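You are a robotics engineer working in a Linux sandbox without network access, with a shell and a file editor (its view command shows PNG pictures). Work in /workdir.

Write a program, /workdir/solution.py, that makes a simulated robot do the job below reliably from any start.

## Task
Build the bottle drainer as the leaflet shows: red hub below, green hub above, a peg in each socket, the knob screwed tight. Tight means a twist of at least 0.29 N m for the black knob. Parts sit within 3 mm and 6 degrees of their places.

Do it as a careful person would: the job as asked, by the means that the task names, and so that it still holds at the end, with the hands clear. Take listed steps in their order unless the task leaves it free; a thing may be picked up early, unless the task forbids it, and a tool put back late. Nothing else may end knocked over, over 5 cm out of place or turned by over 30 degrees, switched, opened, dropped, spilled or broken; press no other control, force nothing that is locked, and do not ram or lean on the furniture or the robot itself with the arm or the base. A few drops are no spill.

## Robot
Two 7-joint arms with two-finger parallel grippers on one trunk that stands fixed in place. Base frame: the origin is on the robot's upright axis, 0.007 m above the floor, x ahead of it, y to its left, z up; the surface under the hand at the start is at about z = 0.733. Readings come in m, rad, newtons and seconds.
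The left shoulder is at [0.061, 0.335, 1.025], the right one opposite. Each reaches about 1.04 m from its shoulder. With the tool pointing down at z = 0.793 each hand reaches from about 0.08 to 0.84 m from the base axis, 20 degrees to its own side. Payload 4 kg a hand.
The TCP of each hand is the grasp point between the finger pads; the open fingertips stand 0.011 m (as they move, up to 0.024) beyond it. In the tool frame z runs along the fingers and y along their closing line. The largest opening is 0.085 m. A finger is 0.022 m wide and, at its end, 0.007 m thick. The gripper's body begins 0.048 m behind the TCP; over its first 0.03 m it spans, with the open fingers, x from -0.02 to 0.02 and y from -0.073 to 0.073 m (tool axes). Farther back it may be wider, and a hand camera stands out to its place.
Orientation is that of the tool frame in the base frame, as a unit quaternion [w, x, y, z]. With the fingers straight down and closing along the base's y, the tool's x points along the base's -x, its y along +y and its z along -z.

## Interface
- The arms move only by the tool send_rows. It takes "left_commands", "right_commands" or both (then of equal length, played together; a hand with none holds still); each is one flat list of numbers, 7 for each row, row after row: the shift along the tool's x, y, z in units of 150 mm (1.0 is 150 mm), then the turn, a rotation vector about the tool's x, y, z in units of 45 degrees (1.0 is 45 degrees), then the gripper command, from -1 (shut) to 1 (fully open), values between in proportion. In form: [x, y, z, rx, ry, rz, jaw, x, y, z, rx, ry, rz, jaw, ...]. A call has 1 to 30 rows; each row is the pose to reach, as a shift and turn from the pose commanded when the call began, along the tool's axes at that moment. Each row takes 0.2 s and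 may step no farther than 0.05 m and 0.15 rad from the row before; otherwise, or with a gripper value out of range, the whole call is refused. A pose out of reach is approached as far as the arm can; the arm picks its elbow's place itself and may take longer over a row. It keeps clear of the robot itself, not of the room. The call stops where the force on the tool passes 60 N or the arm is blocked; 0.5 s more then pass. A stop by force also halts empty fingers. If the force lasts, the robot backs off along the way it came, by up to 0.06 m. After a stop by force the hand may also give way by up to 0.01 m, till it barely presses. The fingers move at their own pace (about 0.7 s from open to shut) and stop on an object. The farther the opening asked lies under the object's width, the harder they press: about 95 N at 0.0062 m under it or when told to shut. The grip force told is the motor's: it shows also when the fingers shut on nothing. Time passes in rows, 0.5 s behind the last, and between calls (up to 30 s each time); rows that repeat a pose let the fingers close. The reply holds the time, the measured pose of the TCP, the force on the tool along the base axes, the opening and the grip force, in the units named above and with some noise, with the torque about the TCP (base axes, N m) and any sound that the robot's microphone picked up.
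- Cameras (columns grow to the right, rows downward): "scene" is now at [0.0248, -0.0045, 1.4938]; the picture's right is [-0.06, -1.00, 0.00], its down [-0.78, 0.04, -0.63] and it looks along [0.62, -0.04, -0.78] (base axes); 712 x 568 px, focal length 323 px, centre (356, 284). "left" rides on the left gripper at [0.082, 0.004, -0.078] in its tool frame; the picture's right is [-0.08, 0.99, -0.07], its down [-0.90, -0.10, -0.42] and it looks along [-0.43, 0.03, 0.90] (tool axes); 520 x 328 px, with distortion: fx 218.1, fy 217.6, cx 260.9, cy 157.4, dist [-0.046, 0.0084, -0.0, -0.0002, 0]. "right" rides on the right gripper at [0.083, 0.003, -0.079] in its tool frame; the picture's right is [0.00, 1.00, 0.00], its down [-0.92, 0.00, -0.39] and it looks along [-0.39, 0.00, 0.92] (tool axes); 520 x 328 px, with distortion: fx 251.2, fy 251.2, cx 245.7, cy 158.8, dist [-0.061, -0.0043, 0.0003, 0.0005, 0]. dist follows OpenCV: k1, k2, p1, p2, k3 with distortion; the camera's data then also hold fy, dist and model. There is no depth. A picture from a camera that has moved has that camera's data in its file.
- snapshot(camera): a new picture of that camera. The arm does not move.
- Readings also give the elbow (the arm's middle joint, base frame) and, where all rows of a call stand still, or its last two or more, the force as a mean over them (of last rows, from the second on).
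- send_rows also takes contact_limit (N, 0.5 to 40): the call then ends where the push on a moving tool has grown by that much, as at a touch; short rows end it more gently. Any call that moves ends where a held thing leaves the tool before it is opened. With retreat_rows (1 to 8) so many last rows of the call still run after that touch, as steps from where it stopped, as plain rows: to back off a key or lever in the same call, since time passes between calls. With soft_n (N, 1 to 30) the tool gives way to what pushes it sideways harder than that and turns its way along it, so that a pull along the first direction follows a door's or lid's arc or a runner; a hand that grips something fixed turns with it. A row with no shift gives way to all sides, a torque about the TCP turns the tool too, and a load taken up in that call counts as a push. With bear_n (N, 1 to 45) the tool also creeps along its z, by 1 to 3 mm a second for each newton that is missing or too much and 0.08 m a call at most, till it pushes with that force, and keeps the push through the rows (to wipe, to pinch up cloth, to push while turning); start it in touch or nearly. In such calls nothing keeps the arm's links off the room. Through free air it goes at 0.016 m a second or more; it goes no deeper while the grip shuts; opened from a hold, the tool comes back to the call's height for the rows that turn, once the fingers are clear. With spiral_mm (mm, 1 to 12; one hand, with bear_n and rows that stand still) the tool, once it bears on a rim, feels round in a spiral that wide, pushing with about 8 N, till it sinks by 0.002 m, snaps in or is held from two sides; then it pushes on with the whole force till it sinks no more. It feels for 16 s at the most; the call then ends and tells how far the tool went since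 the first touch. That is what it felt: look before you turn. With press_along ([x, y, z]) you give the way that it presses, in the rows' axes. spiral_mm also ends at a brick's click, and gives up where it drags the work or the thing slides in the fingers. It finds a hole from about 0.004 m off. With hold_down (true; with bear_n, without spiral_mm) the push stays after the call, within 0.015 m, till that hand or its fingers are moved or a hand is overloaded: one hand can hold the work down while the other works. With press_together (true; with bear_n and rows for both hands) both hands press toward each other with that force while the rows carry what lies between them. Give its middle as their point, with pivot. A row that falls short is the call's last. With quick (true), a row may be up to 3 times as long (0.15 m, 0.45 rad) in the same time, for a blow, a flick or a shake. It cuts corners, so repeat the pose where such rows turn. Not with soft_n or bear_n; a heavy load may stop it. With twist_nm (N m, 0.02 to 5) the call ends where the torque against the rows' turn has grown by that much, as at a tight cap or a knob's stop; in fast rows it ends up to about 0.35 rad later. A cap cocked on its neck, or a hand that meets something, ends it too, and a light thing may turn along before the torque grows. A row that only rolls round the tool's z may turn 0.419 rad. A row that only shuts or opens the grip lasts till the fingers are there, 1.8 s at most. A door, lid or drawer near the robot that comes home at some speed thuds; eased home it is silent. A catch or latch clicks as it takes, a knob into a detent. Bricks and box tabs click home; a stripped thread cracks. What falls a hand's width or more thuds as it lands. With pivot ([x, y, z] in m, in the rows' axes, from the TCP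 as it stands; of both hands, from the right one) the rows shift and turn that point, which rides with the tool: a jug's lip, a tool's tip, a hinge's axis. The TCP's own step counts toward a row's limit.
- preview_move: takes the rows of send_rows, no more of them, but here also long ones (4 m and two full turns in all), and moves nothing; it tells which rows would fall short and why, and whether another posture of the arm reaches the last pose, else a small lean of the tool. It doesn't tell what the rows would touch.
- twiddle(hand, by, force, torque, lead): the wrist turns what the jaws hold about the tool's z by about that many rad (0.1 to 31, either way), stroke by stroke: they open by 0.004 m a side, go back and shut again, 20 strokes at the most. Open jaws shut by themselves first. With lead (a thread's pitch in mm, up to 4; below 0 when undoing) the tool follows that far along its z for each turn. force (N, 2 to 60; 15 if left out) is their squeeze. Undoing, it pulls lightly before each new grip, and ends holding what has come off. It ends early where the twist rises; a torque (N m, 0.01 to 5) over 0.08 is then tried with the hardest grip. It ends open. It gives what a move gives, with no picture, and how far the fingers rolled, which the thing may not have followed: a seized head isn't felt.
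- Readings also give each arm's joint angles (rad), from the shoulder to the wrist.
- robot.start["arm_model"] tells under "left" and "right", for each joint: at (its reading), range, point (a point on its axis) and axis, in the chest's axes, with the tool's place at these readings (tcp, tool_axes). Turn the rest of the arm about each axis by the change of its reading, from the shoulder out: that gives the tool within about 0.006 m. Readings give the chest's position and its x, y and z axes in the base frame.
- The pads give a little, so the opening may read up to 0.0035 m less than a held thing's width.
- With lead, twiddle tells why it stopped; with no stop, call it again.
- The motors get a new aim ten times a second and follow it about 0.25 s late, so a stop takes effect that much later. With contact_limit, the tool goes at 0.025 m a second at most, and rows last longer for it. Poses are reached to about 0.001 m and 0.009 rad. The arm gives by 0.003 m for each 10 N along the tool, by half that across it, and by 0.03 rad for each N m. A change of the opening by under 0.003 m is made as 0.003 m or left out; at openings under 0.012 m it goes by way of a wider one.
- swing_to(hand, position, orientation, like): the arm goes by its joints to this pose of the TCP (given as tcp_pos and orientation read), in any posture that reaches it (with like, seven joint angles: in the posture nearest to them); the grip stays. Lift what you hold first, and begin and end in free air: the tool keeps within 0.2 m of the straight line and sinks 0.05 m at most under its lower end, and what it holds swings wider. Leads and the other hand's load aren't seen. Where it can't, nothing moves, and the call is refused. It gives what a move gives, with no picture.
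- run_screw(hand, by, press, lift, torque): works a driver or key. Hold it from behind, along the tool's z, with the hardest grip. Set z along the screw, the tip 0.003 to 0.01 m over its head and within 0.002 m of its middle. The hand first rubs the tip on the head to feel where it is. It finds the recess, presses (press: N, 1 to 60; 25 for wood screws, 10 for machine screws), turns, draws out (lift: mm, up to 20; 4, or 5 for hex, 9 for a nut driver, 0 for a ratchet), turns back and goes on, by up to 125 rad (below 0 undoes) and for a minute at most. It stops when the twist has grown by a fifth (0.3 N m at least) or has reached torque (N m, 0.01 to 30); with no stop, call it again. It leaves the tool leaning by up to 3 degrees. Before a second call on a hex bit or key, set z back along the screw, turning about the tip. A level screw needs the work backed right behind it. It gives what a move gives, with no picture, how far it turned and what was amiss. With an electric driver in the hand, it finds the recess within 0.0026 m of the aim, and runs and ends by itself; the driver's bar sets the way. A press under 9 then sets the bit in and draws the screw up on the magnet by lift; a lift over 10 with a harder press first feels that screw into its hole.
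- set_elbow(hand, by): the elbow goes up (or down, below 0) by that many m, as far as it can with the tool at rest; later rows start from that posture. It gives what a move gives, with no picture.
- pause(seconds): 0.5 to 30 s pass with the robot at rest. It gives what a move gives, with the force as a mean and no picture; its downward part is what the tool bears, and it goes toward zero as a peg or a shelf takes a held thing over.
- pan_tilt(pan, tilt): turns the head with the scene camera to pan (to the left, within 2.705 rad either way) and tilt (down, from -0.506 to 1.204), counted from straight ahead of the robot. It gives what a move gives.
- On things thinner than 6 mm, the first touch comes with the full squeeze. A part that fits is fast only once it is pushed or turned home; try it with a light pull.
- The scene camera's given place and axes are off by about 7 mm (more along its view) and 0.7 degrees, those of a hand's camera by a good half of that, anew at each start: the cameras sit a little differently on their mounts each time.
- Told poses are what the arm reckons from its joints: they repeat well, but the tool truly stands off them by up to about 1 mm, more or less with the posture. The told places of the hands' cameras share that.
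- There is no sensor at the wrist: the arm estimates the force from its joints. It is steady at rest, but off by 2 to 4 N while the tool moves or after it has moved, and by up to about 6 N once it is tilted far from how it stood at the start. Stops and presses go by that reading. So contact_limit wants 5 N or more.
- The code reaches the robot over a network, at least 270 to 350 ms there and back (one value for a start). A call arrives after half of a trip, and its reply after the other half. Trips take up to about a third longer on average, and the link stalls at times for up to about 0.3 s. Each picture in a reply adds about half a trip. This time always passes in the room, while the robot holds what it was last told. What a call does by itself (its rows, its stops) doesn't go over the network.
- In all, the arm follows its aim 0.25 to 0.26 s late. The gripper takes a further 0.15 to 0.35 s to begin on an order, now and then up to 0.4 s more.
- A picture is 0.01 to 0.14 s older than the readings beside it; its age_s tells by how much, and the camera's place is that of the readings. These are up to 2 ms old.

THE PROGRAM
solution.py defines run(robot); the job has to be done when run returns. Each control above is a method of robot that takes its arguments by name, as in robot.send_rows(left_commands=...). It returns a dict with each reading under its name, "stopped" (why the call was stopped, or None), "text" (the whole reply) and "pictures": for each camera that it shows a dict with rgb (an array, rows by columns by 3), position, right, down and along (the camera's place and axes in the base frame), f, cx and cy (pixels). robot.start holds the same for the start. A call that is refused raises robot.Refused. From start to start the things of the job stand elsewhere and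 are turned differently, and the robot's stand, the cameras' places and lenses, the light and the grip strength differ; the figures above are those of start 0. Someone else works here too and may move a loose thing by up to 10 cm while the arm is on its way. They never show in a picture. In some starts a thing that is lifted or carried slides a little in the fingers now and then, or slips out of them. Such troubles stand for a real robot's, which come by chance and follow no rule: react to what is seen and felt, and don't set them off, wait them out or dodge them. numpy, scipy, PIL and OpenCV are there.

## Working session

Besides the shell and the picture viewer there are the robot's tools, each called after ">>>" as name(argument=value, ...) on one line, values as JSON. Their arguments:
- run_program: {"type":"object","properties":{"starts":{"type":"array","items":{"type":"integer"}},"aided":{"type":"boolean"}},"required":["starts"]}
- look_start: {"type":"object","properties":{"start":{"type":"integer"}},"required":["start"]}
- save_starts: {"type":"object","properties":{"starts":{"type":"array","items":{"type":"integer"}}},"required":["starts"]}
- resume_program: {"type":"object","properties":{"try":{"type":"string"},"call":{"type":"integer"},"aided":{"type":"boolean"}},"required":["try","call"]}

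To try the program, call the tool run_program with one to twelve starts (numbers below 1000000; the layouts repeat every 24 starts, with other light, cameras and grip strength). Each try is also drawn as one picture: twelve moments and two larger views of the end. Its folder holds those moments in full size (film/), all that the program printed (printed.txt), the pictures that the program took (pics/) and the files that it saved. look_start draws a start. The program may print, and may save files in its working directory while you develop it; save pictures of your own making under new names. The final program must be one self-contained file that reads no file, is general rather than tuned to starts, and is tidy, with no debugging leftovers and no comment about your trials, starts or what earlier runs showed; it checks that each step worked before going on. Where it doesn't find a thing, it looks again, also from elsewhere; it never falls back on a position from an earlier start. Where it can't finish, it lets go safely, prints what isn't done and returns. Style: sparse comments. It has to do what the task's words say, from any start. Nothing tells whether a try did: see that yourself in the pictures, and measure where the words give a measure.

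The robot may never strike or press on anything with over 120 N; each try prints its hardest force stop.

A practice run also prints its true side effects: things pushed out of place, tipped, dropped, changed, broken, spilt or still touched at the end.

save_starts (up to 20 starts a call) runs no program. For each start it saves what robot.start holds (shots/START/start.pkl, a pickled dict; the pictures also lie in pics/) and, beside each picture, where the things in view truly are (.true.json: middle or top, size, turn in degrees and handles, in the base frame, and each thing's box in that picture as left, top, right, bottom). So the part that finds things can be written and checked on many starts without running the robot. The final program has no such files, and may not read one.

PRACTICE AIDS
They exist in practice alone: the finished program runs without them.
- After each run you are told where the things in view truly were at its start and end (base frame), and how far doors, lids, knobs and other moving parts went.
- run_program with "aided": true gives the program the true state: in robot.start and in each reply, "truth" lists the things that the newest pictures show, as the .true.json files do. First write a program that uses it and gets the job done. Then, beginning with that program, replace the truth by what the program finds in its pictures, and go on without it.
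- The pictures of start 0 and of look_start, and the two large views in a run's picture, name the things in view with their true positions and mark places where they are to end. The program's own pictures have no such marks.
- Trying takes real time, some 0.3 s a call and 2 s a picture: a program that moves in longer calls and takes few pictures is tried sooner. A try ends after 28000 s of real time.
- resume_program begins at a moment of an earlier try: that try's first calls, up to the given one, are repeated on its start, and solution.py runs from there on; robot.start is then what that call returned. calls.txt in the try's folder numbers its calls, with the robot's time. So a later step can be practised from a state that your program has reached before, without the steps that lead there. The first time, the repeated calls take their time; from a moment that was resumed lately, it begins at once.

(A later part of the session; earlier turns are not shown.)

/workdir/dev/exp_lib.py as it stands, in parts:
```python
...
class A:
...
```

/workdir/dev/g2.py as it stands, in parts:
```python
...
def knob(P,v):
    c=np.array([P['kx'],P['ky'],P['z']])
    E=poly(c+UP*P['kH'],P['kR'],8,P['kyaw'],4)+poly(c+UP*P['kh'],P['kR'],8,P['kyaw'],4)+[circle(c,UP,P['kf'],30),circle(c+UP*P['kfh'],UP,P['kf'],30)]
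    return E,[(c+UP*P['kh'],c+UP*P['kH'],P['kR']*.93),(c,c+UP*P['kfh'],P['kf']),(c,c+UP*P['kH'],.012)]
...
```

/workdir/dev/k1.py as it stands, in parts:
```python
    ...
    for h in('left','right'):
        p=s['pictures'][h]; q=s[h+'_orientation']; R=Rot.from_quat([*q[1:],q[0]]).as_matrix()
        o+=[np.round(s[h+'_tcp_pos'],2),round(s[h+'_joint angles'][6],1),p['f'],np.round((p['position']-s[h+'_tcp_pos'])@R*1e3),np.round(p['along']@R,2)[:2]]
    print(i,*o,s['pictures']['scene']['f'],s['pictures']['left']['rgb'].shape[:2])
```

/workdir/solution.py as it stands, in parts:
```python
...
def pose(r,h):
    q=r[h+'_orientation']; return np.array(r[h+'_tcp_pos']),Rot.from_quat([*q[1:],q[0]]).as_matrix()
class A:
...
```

```bash
cd /workdir
cat > src/10_geometry.py <<'E'
"""Builds the bottle drainer: red hub, six pegs, green hub, six pegs, knob."""
from functools import cached_property
from itertools import product

import cv2
import numpy as np
from scipy.spatial.transform import Rotation

HANDS = ("left", "right")
X, Y, UP = np.eye(3)
DOWN = np.diag([-1.0, 1.0, -1.0])
rad = np.radians
norm = np.linalg.norm


# ---------------------------------------------------------------- geometry

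def unit(v):
    v = np.asarray(v, float)
    return v / np.maximum(norm(v, axis=-1, keepdims=True), 1e-12)


def rot(vector):
    return Rotation.from_rotvec(vector).as_matrix()


def rotvec(matrix):
    return Rotation.from_matrix(matrix).as_rotvec()


def about(axis, angle):
    return rot(np.multiply.outer(angle, axis))


def heading(angle):
    return np.stack([np.cos(angle), np.sin(angle), np.zeros_like(angle)], -1)


def wrap(angle, period=2 * np.pi):
    return (angle + period / 2) % period - period / 2


def angle_between(a, b):
    return np.arccos(np.clip(np.sum(a * b, -1), -1, 1))


def turn_onto(a, b):
    """Rotation vector of the shortest turn from direction a to direction b."""
    return unit(np.cross(a, b)) * angle_between(a, b)[..., None]


def slab(origin, direction, half):
    direction = np.where(np.abs(direction) < 1e-12, 1e-12, direction)
    a, b = (-half - origin) / direction, (half - origin) / direction
    return np.minimum(a, b), np.maximum(a, b)


class Cylinder:
    def __init__(self, a, b, radius):
        self.a, self.b, self.radius = np.asarray(a, float), np.asarray(b, float), radius
        self.centre = (self.a + self.b) / 2
        self.half = norm(self.b - self.a) / 2
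        self.axis = (self.b - self.centre) / self.half
        self.bound = np.hypot(self.half, radius)

    def placed(self, p, R, scale=1.0):
        return Cylinder(p + R @ self.a * scale, p + R @ self.b * scale, self.radius * scale)

    def distance(self, points):
        d = points - self.centre
        along = d @ self.axis
        radial = np.sqrt(np.maximum(np.einsum("...i,...i", d, d) - along ** 2, 0)) - self.radius
        axial = np.abs(along) - self.half
        return np.where((radial > 0) & (axial > 0), np.sqrt(radial ** 2 + axial ** 2), np.maximum(radial, axial))

    def hides(self, points, eye, skin):
        o, d = points - self.centre, eye - points
        oz, dz = o @ self.axis, d @ self.axis
        a = np.einsum("ij,ij->i", d, d) - dz ** 2 + 1e-12
        b = np.einsum("ij,ij->i", o, d) - oz * dz
        disc = b * b - a * (np.einsum("ij,ij->i", o, o) - oz ** 2 - (self.radius - skin) ** 2)
        root = np.sqrt(np.maximum(disc, 0))
        enter, leave = slab(oz, dz, self.half - skin)
        enter, leave = np.maximum(enter, (-b - root) / a), np.minimum(leave, (-b + root) / a)
        return np.minimum(leave, 1) > np.maximum(enter, 0)

    def outline(self, eye, count):
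        """Points and tangents of the two silhouette lines."""
        d = eye - self.centre
        d = d - self.axis * (d @ self.axis)
        c = min(self.radius / max(norm(d), 1e-9), 1.0)
        d = unit(d) * self.radius
        side = np.cross(self.axis, d) * np.sqrt(1 - c * c)
        points, tangents = line(self.a + c * d, self.b + c * d, count)
        return np.vstack([points + side, points - side]), np.vstack([tangents, tangents])


class Box:
    def __init__(self, centre, half, R=np.eye(3)):
        self.centre, self.half, self.R = np.asarray(centre, float), np.asarray(half, float), R
        self.bound = norm(half)

    def placed(self, p, R, scale=1.0):
        return Box(p + R @ self.centre * scale, self.half * scale, R @ self.R)

    def distance(self, points):
        d = np.abs((points - self.centre) @ self.R) - self.half
        outside = np.maximum(d, 0)
        deepest = np.maximum(np.maximum(d[..., 0], d[..., 1]), d[..., 2])
        return np.sqrt(np.einsum("...i,...i", outside, outside)) + np.minimum(deepest, 0)

    def hides(self, points, eye, skin):
        enter, leave = slab((points - self.centre) @ self.R, (eye - points) @ self.R, self.half - skin)
        return np.minimum(leave.min(1), 1) > np.maximum(enter.max(1), 0)


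def hidden(points, eye, solids, skin=0.0004):
    mask = np.zeros(len(points), bool)
    if len(points) == 0:
        return mask
    middle = points.mean(0)
    spread = norm(points - middle, axis=1).max()
    sight = eye - middle
    for solid in solids:
        offset = solid.centre - middle
        if norm(offset - sight * min(max(offset @ sight / (sight @ sight), 0), 1)) < spread + solid.bound:
            mask |= solid.hides(points, eye, skin)
    return mask


def line(a, b, count):
    steps = np.arange(1, count + 1) / (count + 1)
    return a + np.outer(steps, b - a), np.tile(unit(b - a), (count, 1))


def circle(centre, radius, count, axis=UP):
    spokes = heading(np.arange(count) * 2 * np.pi / count) @ rot(turn_onto(UP, axis)).T
    return centre + radius * spokes, np.cross(axis, spokes)


def loop(corners, count):
    return [line(a, b, count) for a, b in zip(corners, np.roll(corners, -1, 0))]


def polygon(height, radius, sides, phase=0.0):
    return height * UP + radius * heading(phase + np.arange(sides) * 2 * np.pi / sides)


E
cat > src/20_parts.py <<'E'
# ---------------------------------------------------------------- the parts, at nominal size

PEG_LENGTH, PEG_RADIUS = 0.125, 0.006
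HUB_HEIGHT, HUB_RADIUS = 0.085, 0.0225
SOCKET_RING, SOCKET_HEIGHT, SOCKET_LEAN, SOCKET_DEPTH = 0.0458, 0.038, rad(40), 0.0277
TRAY_RADIUS, TRAY_RIM, TRAY_FLOOR, BOSS_TOP = 0.108, 0.025, 0.0105, 0.030
POST_TOP, STUD_TOP = 0.200, 0.211
KNOB_HEIGHT, KNOB_RADIUS, KNOB_ENTRY, THREAD_PITCH = 0.034, 0.021, 0.0033, 0.00125
BLOCK_HALF, BLOCK_FLOOR = np.array([0.070, 0.044, 0.019]), 0.008
BLOCK_HOLES = np.array([[x, y, BLOCK_FLOOR] for x in (-0.05, 0, 0.05) for y in (-0.024, 0.024)])
PAD_HALF = np.array([0.011, 0.0035, 0.01875])


class Shape:
    """Sharp edges, round limbs (cylinder, samples) and solids of a part; origin at its foot."""

    def __init__(self, edges, limbs, solids, height, period, bulk=None):
        self.points = np.vstack([e[0] for e in edges])
        self.tangents = np.vstack([e[1] for e in edges])
        self.limbs, self.solids, self.bulk = limbs, solids, bulk or solids
        self.height, self.period = height, period


def socket(index):
    """Mouth and frame (z outward) of a hub's socket."""
    turn = about(UP, index * np.pi / 3)
    return turn @ [SOCKET_RING, 0, SOCKET_HEIGHT], turn @ about(Y, SOCKET_LEAN)


def hub_shape(bore_phase):
    body = Cylinder(0 * UP, HUB_HEIGHT * UP, HUB_RADIUS)
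    edges = [circle(body.b, HUB_RADIUS, 36), circle(body.a, HUB_RADIUS, 12)]
    edges += loop(polygon(HUB_HEIGHT, 0.0132, 6, bore_phase), 4)
    limbs = [(body, 10)]
    for mouth, frame in map(socket, range(6)):
        axis = frame[:, 2]
        edges += [circle(mouth, 0.010, 12, axis), circle(mouth, 0.0064, 10, axis)]
        limbs.append((Cylinder(mouth - 0.034 * axis, mouth, 0.010), 5))
    return Shape(edges, limbs, [limb for limb, _ in limbs], HUB_HEIGHT, np.pi / 3)


def base_shape():
    foot, shoulder = polygon(BOSS_TOP, 0.0127, 6), polygon(0.195, 0.0127, 6)
    stud = Cylinder(POST_TOP * UP, STUD_TOP * UP, 0.004)
    edges = [circle(TRAY_RIM * UP, TRAY_RADIUS, 72), circle(TRAY_FLOOR * UP, 0.0958, 30),
             circle(0.027 * UP, 0.036, 20), circle(stud.b, stud.radius, 6)]
    edges += loop(shoulder, 5) + loop(polygon(POST_TOP, 0.0088, 6), 2)
    edges += [line(a, b, 10) for a, b in zip(foot, shoulder)]
    post = [Box(0.0975 * UP, [0.00635, 0.011, 0.0975], about(UP, k * np.pi / 3)) for k in range(3)]
    solids = post + [Cylinder(0 * UP, 0.027 * UP, 0.036), Cylinder(0.1 * UP, POST_TOP * UP, 0.0078), stud]
    rim = polygon(TRAY_RIM - 0.008, TRAY_RADIUS - 0.003, 12)
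    bulk = [Cylinder(0 * UP, TRAY_FLOOR * UP, TRAY_RADIUS), Cylinder(0 * UP, BOSS_TOP * UP, 0.036),
            Cylinder(0 * UP, POST_TOP * UP, 0.0125), stud]
    bulk += [Cylinder(a, b, 0.008) for a, b in zip(rim, np.roll(rim, 1, 0))]
    return Shape(edges, [(stud, 2)], solids, STUD_TOP, np.pi / 3, bulk)


def peg_shape():
    rod = Cylinder(0 * UP, PEG_LENGTH * UP, PEG_RADIUS)
    ends = [circle(z * UP, PEG_RADIUS - 0.0003, 10) for z in (0.0003, PEG_LENGTH - 0.0003)]
    return Shape(ends, [(rod, 16)], [rod], PEG_LENGTH, None)


def knob_shape():
    top, under = polygon(KNOB_HEIGHT - 0.0003, KNOB_RADIUS - 0.0003, 8), polygon(0.017, KNOB_RADIUS - 0.0003, 8)
    edges = loop(top, 5) + loop(under, 2) + [circle(0 * UP, 0.0168, 24)]
    edges += [line(a, b, 2) for a, b in zip(under, top)]
    head = Cylinder(0.017 * UP, KNOB_HEIGHT * UP, 0.0194)
    solids = [head, Cylinder(0 * UP, 0.004 * UP, 0.0168), Cylinder(0 * UP, 0.02 * UP, 0.013)]
    return Shape(edges, [], solids, KNOB_HEIGHT, np.pi / 4, [Cylinder(0 * UP, head.b, 0.02)])


def block_shape():
    top = np.array([[1, 1, 2], [1, -1, 2], [-1, -1, 2], [-1, 1, 2]]) * BLOCK_HALF
    return Shape(loop(top, 8), [], [Box(BLOCK_HALF * UP, BLOCK_HALF)], 2 * BLOCK_HALF[2], np.pi)


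def full_block_shape():
    rods = [PEG.solids[0].placed(hole, np.eye(3)) for hole in BLOCK_HOLES]
    edges = [(BLOCK.points, BLOCK.tangents)] + [(PEG.points + hole, PEG.tangents) for hole in BLOCK_HOLES]
    return Shape(edges, [(rod, 10) for rod in rods], BLOCK.solids + rods, BLOCK_FLOOR + PEG_LENGTH, np.pi)


def fingertip(width):
    """How far the fingertips stand beyond the TCP at this opening."""
    return np.sqrt(0.05715 ** 2 - (width / 2 - 0.005) ** 2) - 0.0323


def finger_shape(width):
    tip, edges, solids = fingertip(width), [], []
    for side in (-1, 1):
        pad = Box([0, side * (width / 2 + PAD_HALF[1]), tip - PAD_HALF[2]], PAD_HALF)
        corners = pad.centre + PAD_HALF * [1, side, 1] * np.array(
            [[1, -1, 1], [1, 1, 1], [-1, -1, 1], [1, -1, -1], [1, 1, 0.3], [-1, -1, -1]])
        edges += [line(corners[i], corners[j], n)
                  for i, j, n in ((0, 1, 5), (0, 2, 10), (0, 3, 12), (1, 4, 6), (2, 5, 12))]
        solids += [pad,
                   Box([0, side * (width / 2 + 0.013), tip - 0.035], [0.009, 0.007, 0.019]),
                   Box([0, side * (width / 2 + 0.026), tip - 0.072], [0.021, 0.022, 0.034])]
    return Shape(edges, [], solids, 0.0, None)


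BASE, PEG, KNOB, BLOCK = base_shape(), peg_shape(), knob_shape(), block_shape()
RED_BORE, GREEN_BORE = np.pi / 6, 0.0
RED_HUB, GREEN_HUB, FULL_BLOCK = hub_shape(RED_BORE), hub_shape(GREEN_BORE), full_block_shape()


class Thing:
    def __init__(self, name, shape, p, R, scale):
        self.name, self.shape, self.p, self.R, self.scale = name, shape, np.array(p, float), R, scale

    def at(self, p, R=None):
        return Thing(self.name, self.shape, p, self.R if R is None else R, self.scale)

    def take_pose(self, other):
        self.p, self.R = other.p, other.R

    def point(self, local):
        return self.p + np.asarray(local) @ self.R.T * self.scale

    def nudge(self, shift, turn, pivot):
        R = rot(turn)
        self.p, self.R = pivot + shift + R @ (self.p - pivot), R @ self.R

    @property
    def axis(self):
        return self.R[:, 2]

    @property
    def middle(self):
        return self.point(UP * self.shape.height / 2)

    @property
    def solids(self):
        return [s.placed(self.p, self.R, self.scale) for s in self.shape.solids]

    @property
    def bulk(self):
        return [s.placed(self.p, self.R, self.scale) for s in self.shape.bulk]

    def contour(self, eye):
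        """Edge points and tangents that the thing itself doesn't hide from the eye."""
        local_eye = (eye - self.p) @ self.R / self.scale
        limbs = [limb.outline(local_eye, count) for limb, count in self.shape.limbs]
        points = np.vstack([self.shape.points] + [limb[0] for limb in limbs])
        tangents = np.vstack([self.shape.tangents] + [limb[1] for limb in limbs])
        keep = ~hidden(points, local_eye, self.shape.solids)
        return self.point(points[keep]), tangents[keep] @ self.R.T


E
cat > src/30_vision.py <<'E'
# ---------------------------------------------------------------- pictures and edge fitting

EDGE_BINS = 12


def tool_pose(reply, hand):
    w, x, y, z = reply[hand + "_orientation"]
    return np.array(reply[hand + "_tcp_pos"], float), Rotation.from_quat([x, y, z, w]).as_matrix()


def shoulder_of(reply, hand):
    local = np.array([0.06, 0.33 if hand == "left" else -0.33, 0.0])
    return np.array(reply["chest position"]) + local


def arm_solids(reply, hand):
    p, R = tool_pose(reply, hand)
    shoulder, elbow, wrist = shoulder_of(reply, hand), np.array(reply[hand + "_elbow"]), p - 0.31 * R[:, 2]
    fore = 0.055 * unit(wrist - elbow)
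    return [Cylinder(shoulder - 0.3 * UP, shoulder + 0.06 * UP, 0.075), Cylinder(shoulder, elbow, 0.07),
            Cylinder(elbow - fore, wrist + fore, 0.07), Cylinder(wrist, p - 0.07 * R[:, 2], 0.06),
            Box([0, 0, -0.03], [0.022, 0.075, 0.056]).placed(p, R),
            Box([0.05, 0, -0.125], [0.052, 0.05, 0.067]).placed(p, R)]


def sample(image, uv, mode=cv2.INTER_LINEAR):
    flat = uv.reshape(-1, 2).astype(np.float32)
    padded = np.vstack([flat, np.zeros((-len(flat) % 512, 2), np.float32)]).reshape(-1, 512, 2)
    values = cv2.remap(image, padded, None, mode, borderMode=cv2.BORDER_REPLICATE)
    return values.reshape(-1, *image.shape[2:])[:len(flat)].reshape(uv.shape[:-1] + image.shape[2:])


class View:
    """A picture with its camera. mount is that camera's shared correction: shift, then turn."""

    def __init__(self, reply, camera, mount):
        data = reply["pictures"][camera]
        self.camera, self.mount, self.rgb = camera, mount, np.asarray(data["rgb"], np.uint8)
        u, _, vt = np.linalg.svd(np.column_stack([data["right"], data["down"], data["along"]]))
        self.told = np.array(data["position"], float), u @ vt
        self.focal = np.array([data["f"], data.get("fy", data["f"])])
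        self.centre = np.array([data["cx"], data["cy"]])
        self.dist = np.array(data.get("dist", np.zeros(5)), float)
        self.size = np.array(self.rgb.shape[1::-1])
        self.wobble = np.zeros(6)
        self.robot = [s for hand in HANDS if hand != camera for s in arm_solids(reply, hand)]
        self.fingers = None
        if camera in HANDS:
            self.fingers = Thing("fingers", finger_shape(reply[camera + "_width"]), *tool_pose(reply, camera), 1.0)
            self.robot += [Box(s.centre, s.half + 0.002, s.R) for s in self.fingers.solids]
        self.place()

    def place(self, wobble=True):
        fix = self.mount + self.wobble * wobble
        self.eye, self.R = self.told[0] + self.told[1] @ fix[:3], self.told[1] @ rot(fix[3:])

    def project(self, points):
        q = (points - self.eye) @ self.R
        depth = np.maximum(q[..., 2], 1e-3)
        x, y = q[..., 0] / depth, q[..., 1] / depth
        k1, k2, p1, p2, k3 = self.dist
        r = np.minimum(x * x + y * y, 3.5)
        gain = 1 + r * (k1 + r * (k2 + r * k3))
        x, y = np.clip(x, -5, 5), np.clip(y, -5, 5)
        return np.stack([x * gain + 2 * p1 * x * y + p2 * (r + 2 * x * x),
                         y * gain + 2 * p2 * x * y + p1 * (r + 2 * y * y)], -1) * self.focal + self.centre

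    def rays(self, uv):
        flat = ((np.asarray(uv, float) - self.centre) / self.focal).reshape(-1, 1, 2)
        xy = cv2.undistortPoints(flat, np.eye(3), self.dist).reshape(-1, 2)
        return unit(np.column_stack([xy, np.ones(len(xy))]) @ self.R.T)

    def on_plane(self, uv, z):
        rays = self.rays(uv)
        return self.eye + rays * ((z - self.eye[2]) / np.minimum(rays[:, 2], -1e-3))[:, None]

    def inside(self, uv, margin=3):
        return np.all((uv >= margin) & (uv <= self.size - 1 - margin), -1)

    def sees(self, points, solids=()):
        return self.inside(self.project(points)) & ~hidden(points, self.eye, [*self.robot, *solids])

    def contour(self, thing, solids=(), masked=True):
        """Visible edge points of a thing with their pixels and normals in the picture."""
        points, tangents = thing.contour(self.eye)
        if masked:
            keep = self.sees(points, solids)
            points, tangents = points[keep], tangents[keep]
        uv = self.project(points)
        return points, uv, unit(self.project(points + 1e-4 * tangents) - uv)[:, ::-1] * [1, -1]

    @cached_property
    def smooth(self):
        return cv2.GaussianBlur(self.rgb.astype(np.float32), (0, 0), 0.7)

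    @cached_property
    def gradient(self):
        gx, gy = (cv2.Scharr(self.smooth, cv2.CV_32F, i, 1 - i) / 32 for i in (1, 0))
        xx, yy, xy = (np.einsum("ijk,ijk->ij", a, b) for a, b in ((gx, gx), (gy, gy), (gx, gy)))
        return np.sqrt((xx + yy + np.hypot(xx - yy, 2 * xy)) / 2), np.arctan2(2 * xy, xx - yy) / 2

    @cached_property
    def grain(self):
        return max(float(np.percentile(self.gradient[0][::3, ::3], 35)), 0.6)

    @cached_property
    def edge_distance(self):
        """For each edge direction, the distance in pixels to the nearest such edge."""
        strength, direction = self.gradient
        dx, dy = ((50 * strength * f(direction)).astype(np.int16) for f in (np.cos, np.sin))
        edges = cv2.Canny(dx, dy, 50 * 1.9 * self.grain, 50 * 3.2 * self.grain, L2gradient=True) > 0
        layers = []
        for k in range(EDGE_BINS):
            blank = np.ones(edges.shape, np.uint8)
            blank[edges] = np.abs(wrap(direction[edges] - k * np.pi / EDGE_BINS, np.pi)) > rad(20)
            layers.append(cv2.distanceTransform(blank, cv2.DIST_L2, 3))
        return np.minimum(layers, 20).astype(np.float16)

    def support(self, uv, normals, tolerance):
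        bins = np.round(np.arctan2(normals[:, 1], normals[:, 0]) / np.pi * EDGE_BINS).astype(int) % EDGE_BINS
        pixel = np.clip(np.round(uv).astype(int), 0, self.size - 1)
        gap = self.edge_distance[bins, pixel[..., 1], pixel[..., 0]].astype(np.float32)
        return np.exp(-(np.maximum(gap - 0.5, 0) / tolerance) ** 2) * self.inside(uv, 0)

    def matches(self, thing, reach, solids=(), masked=True):
        """Edge points, their pixel offsets to the picture's edges, weights and d(offset)/d(point)."""
        points, uv, normals = self.contour(thing, solids, masked)
        if len(points) == 0:
            return points, np.zeros(0), np.zeros(0), points
        steps = np.arange(-reach - 1, reach + 1.01, 0.25)
        across = np.array([-1, 0, 1])[:, None, None, None] * (normals[:, ::-1] * [1, -1])[:, None]
        profile = sample(self.smooth, uv[:, None] + steps[:, None] * normals[:, None] + across, cv2.INTER_CUBIC)
        slope = norm((profile[:, :, 4:] - profile[:, :, :-4]).mean(0), axis=2)
        before, here, after, steps = slope[:, :-2], slope[:, 1:-1], slope[:, 2:], steps[3:-3]
        merit = ((here > before) & (here >= after)) * np.sqrt(here) * np.exp(-(steps / reach) ** 2)
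        best = np.arange(len(uv)), merit.argmax(1)
        a, b, c = before[best], here[best], after[best]
        offsets = steps[best[1]] + np.clip(0.125 * (a - c) / np.minimum(a - 2 * b + c, -1e-6), -0.25, 0.25)
        weights = np.clip((b / self.grain - 1.5) / 3, 0, 1) * (merit[best] > 0)
        moved = self.project(points[:, None] + 1e-5 * np.eye(3)) - uv[:, None]
        return points, offsets, weights, np.einsum("ijk,ik->ij", moved, normals) / 1e-5


def robust_step(J, offsets, weights, reach, sigma, state):
    """One reweighted least-squares step; sigma is the prior on the summed steps in state."""
    J, step = J * sigma, np.zeros(len(sigma))
    for width in (1.0, 0.7, 0.5, 0.35, 0.35):
        w = weights / (1 + ((offsets - J @ step) / (width * reach)) ** 2) ** 2
        step = np.linalg.solve(J.T @ (J * w[:, None]) + np.eye(len(sigma)), J.T @ (w * offsets) - state / sigma)
    return step * sigma


def refine(thing, views, solids, sigma, axes=np.eye(3), pivot=None, reaches=(3, 2, 1.5, 1.5)):
    """Fits the pose to the edges. sigma: allowed shifts along and turns about the given axes."""
    thing, sigma, state = thing.at(thing.p), np.maximum(sigma, 1e-7), np.zeros(6)
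    pivot = thing.p if pivot is None else pivot
    for reach in reaches:
        points, offsets, weights, pull = map(np.concatenate, zip(*(v.matches(thing, reach, solids) for v in views)))
        J = np.hstack([pull @ axes, np.cross(points - pivot, pull) @ axes])
        step = robust_step(J, offsets, weights, reach, sigma, state)
        state += step
        thing.nudge(axes @ step[:3], axes @ step[3:], pivot)
    return thing


def agreement(thing, views, solids):
    """Share of the visible outline that the pictures confirm, and the share that is visible."""
    confirmed = visible = total = 0
    for view in views:
        _, uv, normals = view.contour(thing, solids)
        confirmed += view.support(uv, normals, 1.0).sum()
        visible += len(uv)
        total = max(total, len(thing.contour(view.eye)[0]))
    return confirmed / max(visible, 10), visible / total


def best_shift(guesses, views, solids, shifts, tolerance):
    """The best of all guesses, each tried at all the shifts, with its score."""
    best = -1.0, None
    for guess in guesses:
        score, count = np.zeros(len(shifts)), 0
        for view in views:
            points, _, normals = view.contour(guess, solids)
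            thin = slice(None, None, 1 + len(points) * len(shifts) // 150000)
            score += view.support(view.project(points[thin] + shifts[:, None]), normals[thin], tolerance).sum(1)
            count += len(points[thin])
        score /= max(count, 10)
        if score.max() > best[0]:
            best = score.max(), guess.at(guess.p + shifts[score.argmax()])
    return best


def disc(radius, step, u=X, v=Y):
    """Grid points within a disc, the nearest first."""
    n = int(radius / step + 0.5)
    grid = np.array(sorted(product(range(-n, n + 1), repeat=2), key=lambda g: g[0] ** 2 + g[1] ** 2))
    return grid[norm(grid, axis=1) <= n + 0.5] * step @ np.array([u, v])


def calibrate(views, things, reaches):
    """Adjusts the camera mounts, the table height, the parts' size and their places together."""
    cameras = sorted({v.camera for v in views})
    first_mount = 2 + 3 * len(things)
    first_view = first_mount + 6 * len(cameras)
    sigma = np.array([0.02, 0.1] + [0.05, 0.05, 0.5] * len(things)
                     + ([0.008] * 3 + [0.015] * 3) * len(cameras) + ([0.0005] * 3 + [0.001] * 3) * len(views))
    state = np.zeros(len(sigma))
    mounts = {v.camera: v.mount for v in views}
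    for reach in reaches:
        state[first_mount:] = np.concatenate([mounts[c] for c in cameras] + [v.wobble for v in views])
        blocks = []
        for k, view in enumerate(views):
            mount = first_mount + 6 * cameras.index(view.camera)
            for i, thing in enumerate(things + [view.fingers] * (view.fingers is not None)):
                on_table = thing is not view.fingers
                view.place(wobble=on_table)
                others = [s for other in things if other is not thing for s in other.solids]
                points, offsets, weights, pull = view.matches(thing, reach, others, masked=on_table)
                J = np.zeros((len(points), len(sigma)))
                J[:, mount:mount + 6] = -np.hstack([pull @ view.R, np.cross(points - view.eye, pull) @ view.R])
                if on_table:
                    lever = points - thing.p
                    J[:, 0], J[:, 1] = pull[:, 2], np.sum(pull * lever, 1) / thing.scale
                    J[:, 2 + 3 * i:5 + 3 * i] = np.column_stack([pull[:, :2], np.cross(lever, pull)[:, 2]])
                    J[:, first_view + 6 * k:first_view + 6 * k + 6] = J[:, mount:mount + 6]
                blocks.append((J, offsets, weights))
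        step = robust_step(*map(np.concatenate, zip(*blocks)), reach, sigma, state)
        for i, thing in enumerate(things):
            dx, dy, turn = step[2 + 3 * i:5 + 3 * i]
            thing.nudge(np.array([dx, dy, step[0]]), turn * UP, thing.p)
            thing.scale += step[1]
        for camera, change in zip(cameras, step[first_mount:first_view].reshape(-1, 6)):
            mounts[camera] += change
        for view, change in zip(views, step[first_view:].reshape(-1, 6)):
            view.wobble += change
            view.place()


E
cat > build.sh <<'E'
#!/bin/bash
cd /workdir
cat src/*.py > dev/sol.py
if [ "$1" = dbg ]; then cat dev/sol.py dev/debug.py > solution.py; elif [ "$1" = final ]; then cp dev/sol.py solution.py; fi
E
chmod +x build.sh; ./build.sh
cat > dev/util.py <<'E'
import pickle, json, sys, time
from sol import *
np.set_printoptions(precision=4,suppress=True,linewidth=170)
def start(i):
    s=pickle.load(open(f'/workdir/shots/{i}/start.pkl','rb')); s['truth']=json.load(open(f'/workdir/shots/{i}/pics/000_scene.true.json'))['things']; return s
def true_things(T):
    b=[t for t in T if t['name']=='drainer base'][0]; z=b['centre'][2]-b['size'][2]/2; z=(z+b['foot_top_z'][0])/2; s=(b['size'][0]/.216+b['size'][2]/.211+b['size'][1]/.2106)/3; out={}
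    for t in T:
        for n,sh,off in(('drainer base',BASE,30),('red hub',RED_HUB,0),('green hub',GREEN_HUB,30),('black knob',KNOB,0)):
            if t['name']==n: out[n]=Thing(n,sh,[*t['centre'][:2],z],about(UP,rad(t['yaw']+off)),s)
    P=np.array([t['centre'] for t in T if 'peg' in t['name']])
    if len(P)==12:
        for k in (0,1):
            Q=P[6*k:6*k+6]; d=Q[2]+Q[5]-Q[0]-Q[3]; out['block%d'%k]=Thing('block',FULL_BLOCK,[*Q.mean(0)[:2],z],about(UP,np.arctan2(d[1],d[0])),s)
    return out
def overlay(v,things,s=2,solids=(),gamma=.7,masked=True):
    im=cv2.resize(v.rgb[...,::-1],None,fx=s,fy=s,interpolation=cv2.INTER_CUBIC); im=(255*(im/255.)**gamma).astype(np.uint8)
    for t in things:
        oth=[x for o in things if o is not t and o.name!='fingers' for x in o.solids]+list(solids)
        _,uv,n=v.contour(t,oth,masked and t.name!='fingers'); sup=v.support(uv,n,1.)
        for p,w in zip(uv,sup): cv2.circle(im,tuple(np.round((p+.5)*s-.5).astype(int).tolist()),1 if s>1 else 0,(255,255,0) if w>.5 else (255,0,255),-1)
    return im
def tile(ims,cols,out='/workdir/view/a.png'):
    ims=list(ims)
    while len(ims)%cols: ims.append(ims[0]*0)
    cv2.imwrite(out,np.vstack([np.hstack(ims[i:i+cols]) for i in range(0,len(ims),cols)]))
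E
cat > dev/t1.py <<'E'
from util import *
L=pickle.load(open('../explore0.pkl','rb')); m=np.array([-.0023,.0032,-.006,0,.003,.004]); V=[View(r,'right',m) for r in L[:-1]]
T=true_things(start(0)['truth']); th=list(T.values())
t=time.time(); calibrate(V,th,(3,2,1.5,1.5)); print(time.time()-t,m,th[0].scale)
for x in th: print(x.name,x.p,np.round([agreement(x,[v],[s for o in th if o is not x for s in o.solids])[0] for v in V],2))
print(np.array([v.wobble[:3]@v.R.T for v in V]).T*1e3)
L2=[r for r in pickle.load(open('../runs/006_start0/log.pkl','rb')) if r['tag'] in('pegpre','sock')]
W=[V[17],View(L2[0],'right',m),View(L2[1],'right',m)]
ims=[]
for v in W:
    v.place(False); im=overlay(v,[v.fingers],3)
    uv=np.mgrid[0:520:4,180:328:4].reshape(2,-1).T; h=hidden(v.eye+v.rays(uv)*.3,v.eye,v.robot)
    for p in uv[h]: cv2.circle(im,tuple((p*3+1).tolist()),1,(0,160,0),-1)
    ims.append(im[600:,150:1350])
tile(ims,1)
E
cd dev; python3 t1.py
```

```text
Traceback (most recent call last):
  File "/workdir/dev/t1.py", line 2, in <module>
    L=pickle.load(open('../explore0.pkl','rb')); m=np.array([-.0023,.0032,-.006,0,.003,.004]); V=[View(r,'right',m) for r in L[:-1]]
                                                                                                  ~~~~^^^^^^^^^^^^^
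  File "/workdir/dev/sol.py", line 344, in __init__
    self.robot = [s for hand in HANDS if hand != camera for s in arm_solids(reply, hand)]
                                                                 ~~~~~~~~~~^^^^^^^^^^^^^
  File "/workdir/dev/sol.py", line 315, in arm_solids
    p, R = tool_pose(reply, hand)
           ~~~~~~~~~^^^^^^^^^^^^^
  File "/workdir/dev/sol.py", line 305, in tool_pose
    w, x, y, z = reply[hand + "_orientation"]
                 ~~~~~^^^^^^^^^^^^^^^^^^^^^^^
KeyError: 'left_orientation'
```

View /workdir/view/a.png

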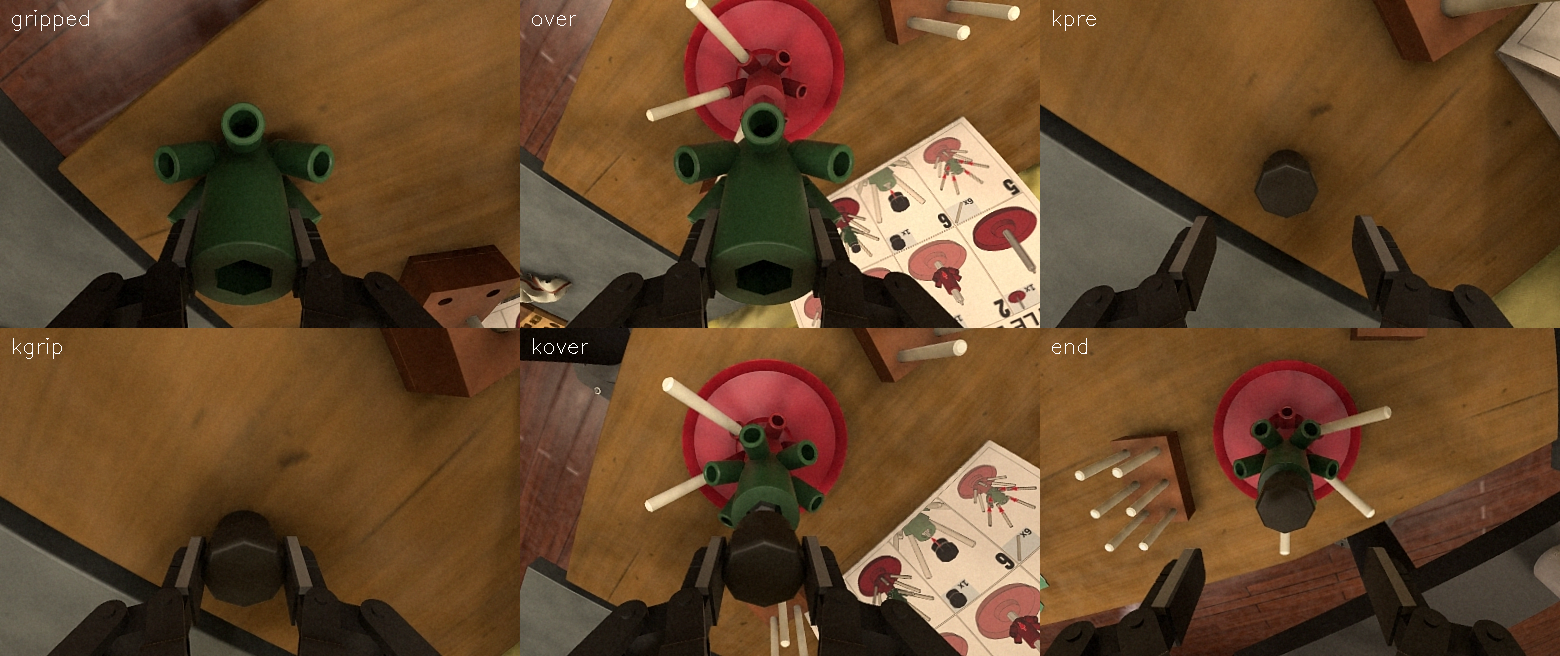

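```bash
cd /workdir/dev; cat > t2.py <<'E'
from util import *
L=[dict(r['last'],pictures=r['pictures']) for r in pickle.load(open('../runs/006_start0/log.pkl','rb')) if 'right' in r['pictures']]
for r in [start(0)]+L[::2]:
    v=View(r,'right',np.zeros(6)); p,R=tool_pose(r,'right'); print((v.eye-p)@R*1e3,rotvec(R.T@v.R))
E
python3 t2.py
```

```text
[ 83.1   3.8 -79.6] [-0.3122 -0.3183  1.5506]
[ 83.4109   3.7959 -79.2127] [-0.3131 -0.3202  1.5494]
[ 82.9162   3.4015 -79.311 ] [-0.3132 -0.3208  1.5493]
[ 83.096    3.498  -79.3528] [-0.3131 -0.3187  1.55  ]
[ 83.4703   3.3093 -79.2629] [-0.3137 -0.3188  1.55  ]
[ 83.1826   3.6641 -78.9213] [-0.3117 -0.3192  1.55  ]
[ 83.0923   3.4224 -79.3661] [-0.314  -0.32    1.5495]
[ 83.5185   3.3878 -79.3606] [-0.3133 -0.3194  1.5499]
[ 82.7354   3.2623 -79.3236] [-0.3129 -0.3195  1.5494]
[ 83.2499   3.4005 -79.2506] [-0.3128 -0.3197  1.5495]
[ 83.1362   3.593  -79.2506] [-0.3129 -0.3188  1.5498]
[ 82.9776   3.3391 -79.5147] [-0.3138 -0.318   1.5488]
[ 83.3027   3.5994 -79.4395] [-0.3142 -0.3189  1.5487]
[ 83.485    3.659  -79.3828] [-0.3144 -0.3199  1.5505]
[ 83.3556   3.6253 -79.0984] [-0.3135 -0.3184  1.5502]
[ 83.2236   2.929  -79.2882] [-0.31   -0.3177  1.5497]
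[ 83.0994   3.4627 -79.6407] [-0.3152 -0.3177  1.5494]
```

```bash
cd /workdir; python3 - <<'E'
s=open('src/30_vision.py').read()
old=s[s.index('class View:'):s.index('    def project(self')]
new='''def told_pose(picture):
    u, _, vt = np.linalg.svd(np.column_stack([picture["right"], picture["down"], picture["along"]]))
    return np.array(picture["position"], float), u @ vt


class Camera:
    """fix corrects the told pose (shift, then turn); tool is the TCP in the told camera frame."""

    def __init__(self, start, name):
        self.name, self.fix = name, np.zeros(6)
        if name in HANDS:
            (eye, axes), (p, R) = told_pose(start["pictures"][name]), tool_pose(start, name)
            self.tool = (p - eye) @ axes, axes.T @ R
            self.eye, self.axes = (eye - p) @ R, R.T @ axes


class View:
    def __init__(self, camera, picture, readings):
        self.camera, self.told, self.rgb = camera, told_pose(picture), np.asarray(picture["rgb"], np.uint8)
        self.focal = np.array([picture["f"], picture.get("fy", picture["f"])])
        self.centre = np.array([picture["cx"], picture["cy"]])
        self.dist = np.array(picture.get("dist", np.zeros(5)), float)
        self.size = np.array(self.rgb.shape[1::-1])
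        self.wobble = np.zeros(6)
        self.robot = [s for hand in HANDS if hand != camera.name for s in arm_solids(readings, hand)]
        self.fingers = None
        if camera.name in HANDS:
            eye, axes = self.told
            self.tool = eye + axes @ camera.tool[0], axes @ camera.tool[1]
            self.fingers = Thing("fingers", finger_shape(readings[camera.name + "_width"]), *self.tool, 1.0)
            self.robot += [Box(s.centre, s.half + 0.0015, s.R) for s in self.fingers.solids]
        self.place()

    def place(self, wobble=True):
        fix = self.camera.fix + self.wobble * wobble
        self.eye, self.R = self.told[0] + self.told[1] @ fix[:3], self.told[1] @ rot(fix[3:])

'''
s=s.replace(old,new)
s=s.replace("cameras = sorted({v.camera for v in views})","cameras = list(dict.fromkeys(v.camera for v in views))")
s=s.replace("    mounts = {v.camera: v.mount for v in views}\n","").replace("[mounts[c] for c in cameras]","[c.fix for c in cameras]").replace("mounts[camera] += change","camera.fix += change")
open('src/30_vision.py','w').write(s)
E
./build.sh; cat >> dev/util.py <<'E'
def cams(s): return {c:Camera(s,c) for c in('scene','left','right')}
def mkview(C,r,name=None,readings=None):
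    name=name or list(r['pictures'])[0]; return View(C[name],r['pictures'][name],readings or r.get('last',r))
E
cd dev; sed -i "s/m=np.array(\[-.0023,.0032,-.006,0,.003,.004\]); V=.*/S=start(0); C=cams(S); m=C['right'].fix; m+=[-.0023,.0032,-.006,0,.003,.004]; V=[mkview(C,r,readings=dict(S,left_tcp_pos=[.35,.45,1.12])) for r in L[:-1]]/; s/View(L2\[\(.\)\],'right',m)/mkview(C,L2[\1])/g" t1.py; python3 t1.py
```

```text
1.3300936222076416 [-0.0025  0.003  -0.007  -0.0009  0.0039  0.0042] 1.0132773975933218
drainer base [ 0.5852 -0.0101  0.7322] [0.92 0.71 0.8  0.86 0.   0.74 0.91 0.88 0.77 0.88 0.91 0.91 0.88 0.82 0.   0.91 0.   0.   0.  ]
red hub [0.5123 0.2602 0.7322] [0.   0.   0.   0.   0.   0.   0.84 0.82 0.79 0.   0.   0.84 0.79 0.82 0.   0.   0.   0.   0.  ]
green hub [ 0.4123 -0.2845  0.7322] [0.92 0.89 0.83 0.88 0.89 0.89 0.81 0.2  0.   0.81 0.78 0.77 0.74 0.83 0.   0.   0.9  0.   0.  ]
black knob [ 0.6795 -0.4133  0.7322] [0.   0.81 0.73 0.   0.91 0.   0.   0.79 0.26 0.72 0.   0.63 0.74 0.66 0.   0.79 0.84 0.7  0.76]
block [0.6549 0.2016 0.7322] [0.   0.   0.   0.   0.   0.   0.84 0.89 0.87 0.84 0.   0.83 0.   0.92 0.5  0.   0.   0.   0.  ]
block [ 0.685  -0.2336  0.7322] [0.   1.   0.81 0.97 0.   0.   0.92 0.91 0.87 0.92 0.93 0.92 0.91 0.82 0.92 0.92 0.91 0.89 0.9 ]
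[[ 0.403  -0.2253  0.2297  0.2832  0.114   0.0577 -0.0687 -0.0541  0.0906 -0.0309 -0.155  -0.1789  0.0863 -0.0399 -0.5932  0.0524  0.118  -0.0034 -0.0854]
 [ 0.043   0.0949  0.193   0.0379 -0.1059 -0.0673 -0.0713  0.1844  0.2694  0.0771 -0.1416 -0.003  -0.3586  0.2486 -0.4719  0.2021  0.2853 -0.3272 -0.089 ]
 [-0.066  -0.4361 -0.0705 -0.2995 -0.4394 -0.2242 -0.1147  0.14    0.4245  0.1321 -0.083   0.114  -0.0833  0.3452  0.1601  0.1835  0.5226 -0.0504 -0.1548]]
```

View /workdir/view/a.png

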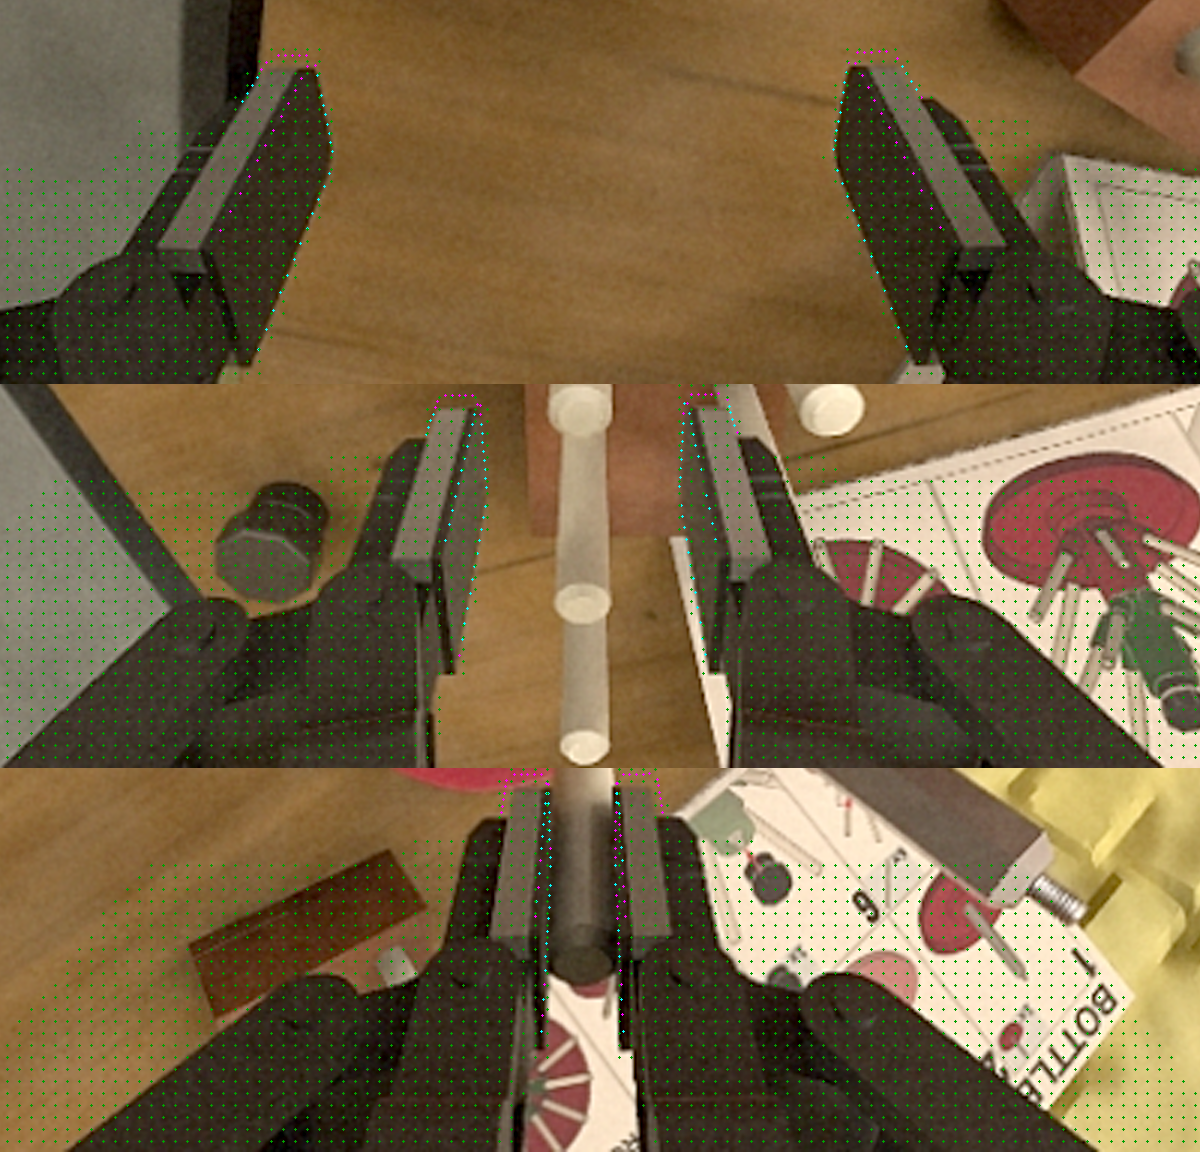

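```bash
cd /workdir/dev; cat > t3.py <<'E'
from util import *
import sol, os
ids=sorted(int(x) for x in os.listdir('../shots'))
# visual pad: x half, thickness, gap, tip offset, grey layer offset
def fs(w,P):
    hx,th,gap,dz,lay,ln=P; tip=fingertip(w)+dz; E=[]
    for s in(-1,1):
        yi=s*(w/2+gap); yo=yi+s*th; yl=yi+s*lay; A=np.array
        E+=[line(A([hx,yi,tip]),A([hx,yo,tip]),5),line(A([hx,yi,tip]),A([-hx,yi,tip]),10),line(A([hx,yl,tip]),A([hx,yl,tip-ln]),12),line(A([hx,yo,tip]),A([hx,yo,tip-ln]),12),line(A([-hx,yi,tip]),A([-hx,yi,tip-ln]),12),line(A([hx,yl,tip-ln]),A([hx,yo,tip-ln]),5)]
    return Shape(E,[],[],0,None)
V=[]
for i in ids:
    S=start(i); C=cams(S); V+=[mkview(C,S,h) for h in HANDS]
P=np.array([.0105,.007,0,-.002,.0013,.0365]); F=[]
for v in V:
    f=Thing('fingers',fs(.0852,P),*v.tool,1.); v.robot=[]
    sh=np.vstack([disc(.008,.0007,v.R[:,0],v.R[:,1])+v.R[:,2]*z for z in np.arange(-.008,.009,.002)])
    f=best_shift([f],[v],[],sh,2)[1]; F.append(f)
for it in range(5):
    H=np.eye(6)*1e4; g=np.zeros(6)
    for k,v in enumerate(V):
        F[k].shape=fs(.0852,P); F[k]=f=refine(F[k],[v],[],[.01]*3+[.02]*3)
        X_,o,w,pull=v.matches(f,2,masked=False); w=w/(1+(o/.7)**2)**2*v.inside(v.project(X_))
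        Jp=np.hstack([pull,np.cross(X_-f.p,pull)]); Js=np.array([((f.point(fs(.0852,P+1e-6*e).points)-X_)*pull).sum(1)/1e-6 for e in np.eye(6)]).T
        W=np.diag(w); W=W-W@Jp@np.linalg.solve(Jp.T@W@Jp,Jp.T@W); H+=Js.T@W@Js; g+=Js.T@W@o
    H[2,2]+=1e12; P+=np.linalg.solve(H,g); print(P*1e3)
D=np.array([np.r_[(f.p-v.tool[0])@v.tool[1],rotvec(v.tool[1].T@f.R),agreement(f,[v],[])[0]/1e3] for f,v in zip(F,V)])*1e3
print(np.median(D,0),D.mean(0),D.std(0)); print(D[:2], np.sort(D[:,6])[:10])
E
python3 t3.py; cat > t4.py <<'E'
from util import *
from scipy.optimize import least_squares
for i in [1,3,5,8,21,22,23,19,6,13]:
    S=start(i); C=cams(S); v=mkview(C,S,'scene'); T=true_things(S['truth']); th=list(T.values()); b=T['drainer base']; z=b.p[2]
    g=v.smooth.min(2); m=(g>.72*np.percentile(g,99.5)).astype(np.uint8); m=cv2.morphologyEx(m,cv2.MORPH_CLOSE,np.ones((3,3)))
    cs,_=cv2.findContours(m,cv2.RETR_EXTERNAL,cv2.CHAIN_APPROX_NONE)
    for c in cs:
        q=cv2.approxPolyDP(cv2.convexHull(c),5,True)[:,0].astype(float)
        if len(q)!=4 or cv2.contourArea(c)<6000: continue
        q=q[np.argsort(q[:,1])]; q=np.vstack([sorted(q[2:].tolist()),sorted(q[:2].tolist())]); f=v.on_plane(q[:2],z)
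        def co(x):
            n=heading(x[2]); s=np.cross(UP,n)*x[3]/2; p=np.r_[x[:2],z]; u=n*x[4]+UP*x[5]; return np.array([p+s,p-s,p+s+u,p-s+u])
        r=least_squares(lambda x:(v.project(co(x))-q).ravel(),np.r_[f.mean(0)[:2],0,.37,.1,.25]); print(i,r.x,round(r.cost,1),'base dist',round((np.r_[r.x[:2],z]-b.p)@heading(r.x[2]),3))
E
python3 t4.py
```

```text
[10.5557  7.0588 -0.     -2.      1.7384 36.7357]
[10.5848  7.0448 -0.     -2.      1.8277 36.8359]
[10.5975  7.0355 -0.     -2.      1.8404 36.8797]
[10.6012  7.032  -0.     -2.      1.8417 36.8961]
[10.6034  7.0288 -0.     -2.      1.8406 36.9041]
[ 0.6884  0.0395  2.7782  0.8468 -1.1089  2.5247  0.8494] [ 0.5442  0.1654  1.8283  1.1975 -1.7524  2.1219  0.8373] [3.1487 2.6577 4.7173 5.2701 5.7986 5.0718 0.056 ]
[[-2.981  -0.3638  9.8271 -4.795   3.0664 -4.8012  0.8744]
 [-0.132   2.2425  9.6301  6.3644  1.0833  0.2818  0.87  ]] [0.4405 0.7056 0.7355 0.7385 0.7406 0.7468 0.7765 0.7825 0.7857 0.8044]
1 [ 0.8703 -0.0428 -0.0298  0.4174  0.1485  0.2596] 0.0 base dist 0.19
1 [0.9193 0.8134 0.0183 0.3991 0.1516 0.2447] 2.7 base dist 0.253
3 [ 0.8995 -0.1001 -0.1231  0.4155  0.1337  0.2539] 4.7 base dist 0.239
3 [ 1.0179  0.7272 -0.1365  0.4135  0.1507  0.2543] 0.0 base dist 0.243
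8 [ 0.7537 -0.1676 -0.1795  0.4194  0.14    0.2683] 0.5 base dist 0.155
21 [0.7532 1.0282 0.0952 0.4224 0.1526 0.2583] 0.1 base dist 0.346
22 [ 0.9242  0.7948 -0.0076  0.4135  0.1543  0.2573] 0.0 base dist 0.316
6 [ 0.5467 -1.4367 -0.2399  0.2608  0.2253  0.2352] 161.5 base dist 0.314
13 [ 0.8907  0.9039 -0.0321  0.3083  0.2346  0.2168] 141.6 base dist 0.282
```

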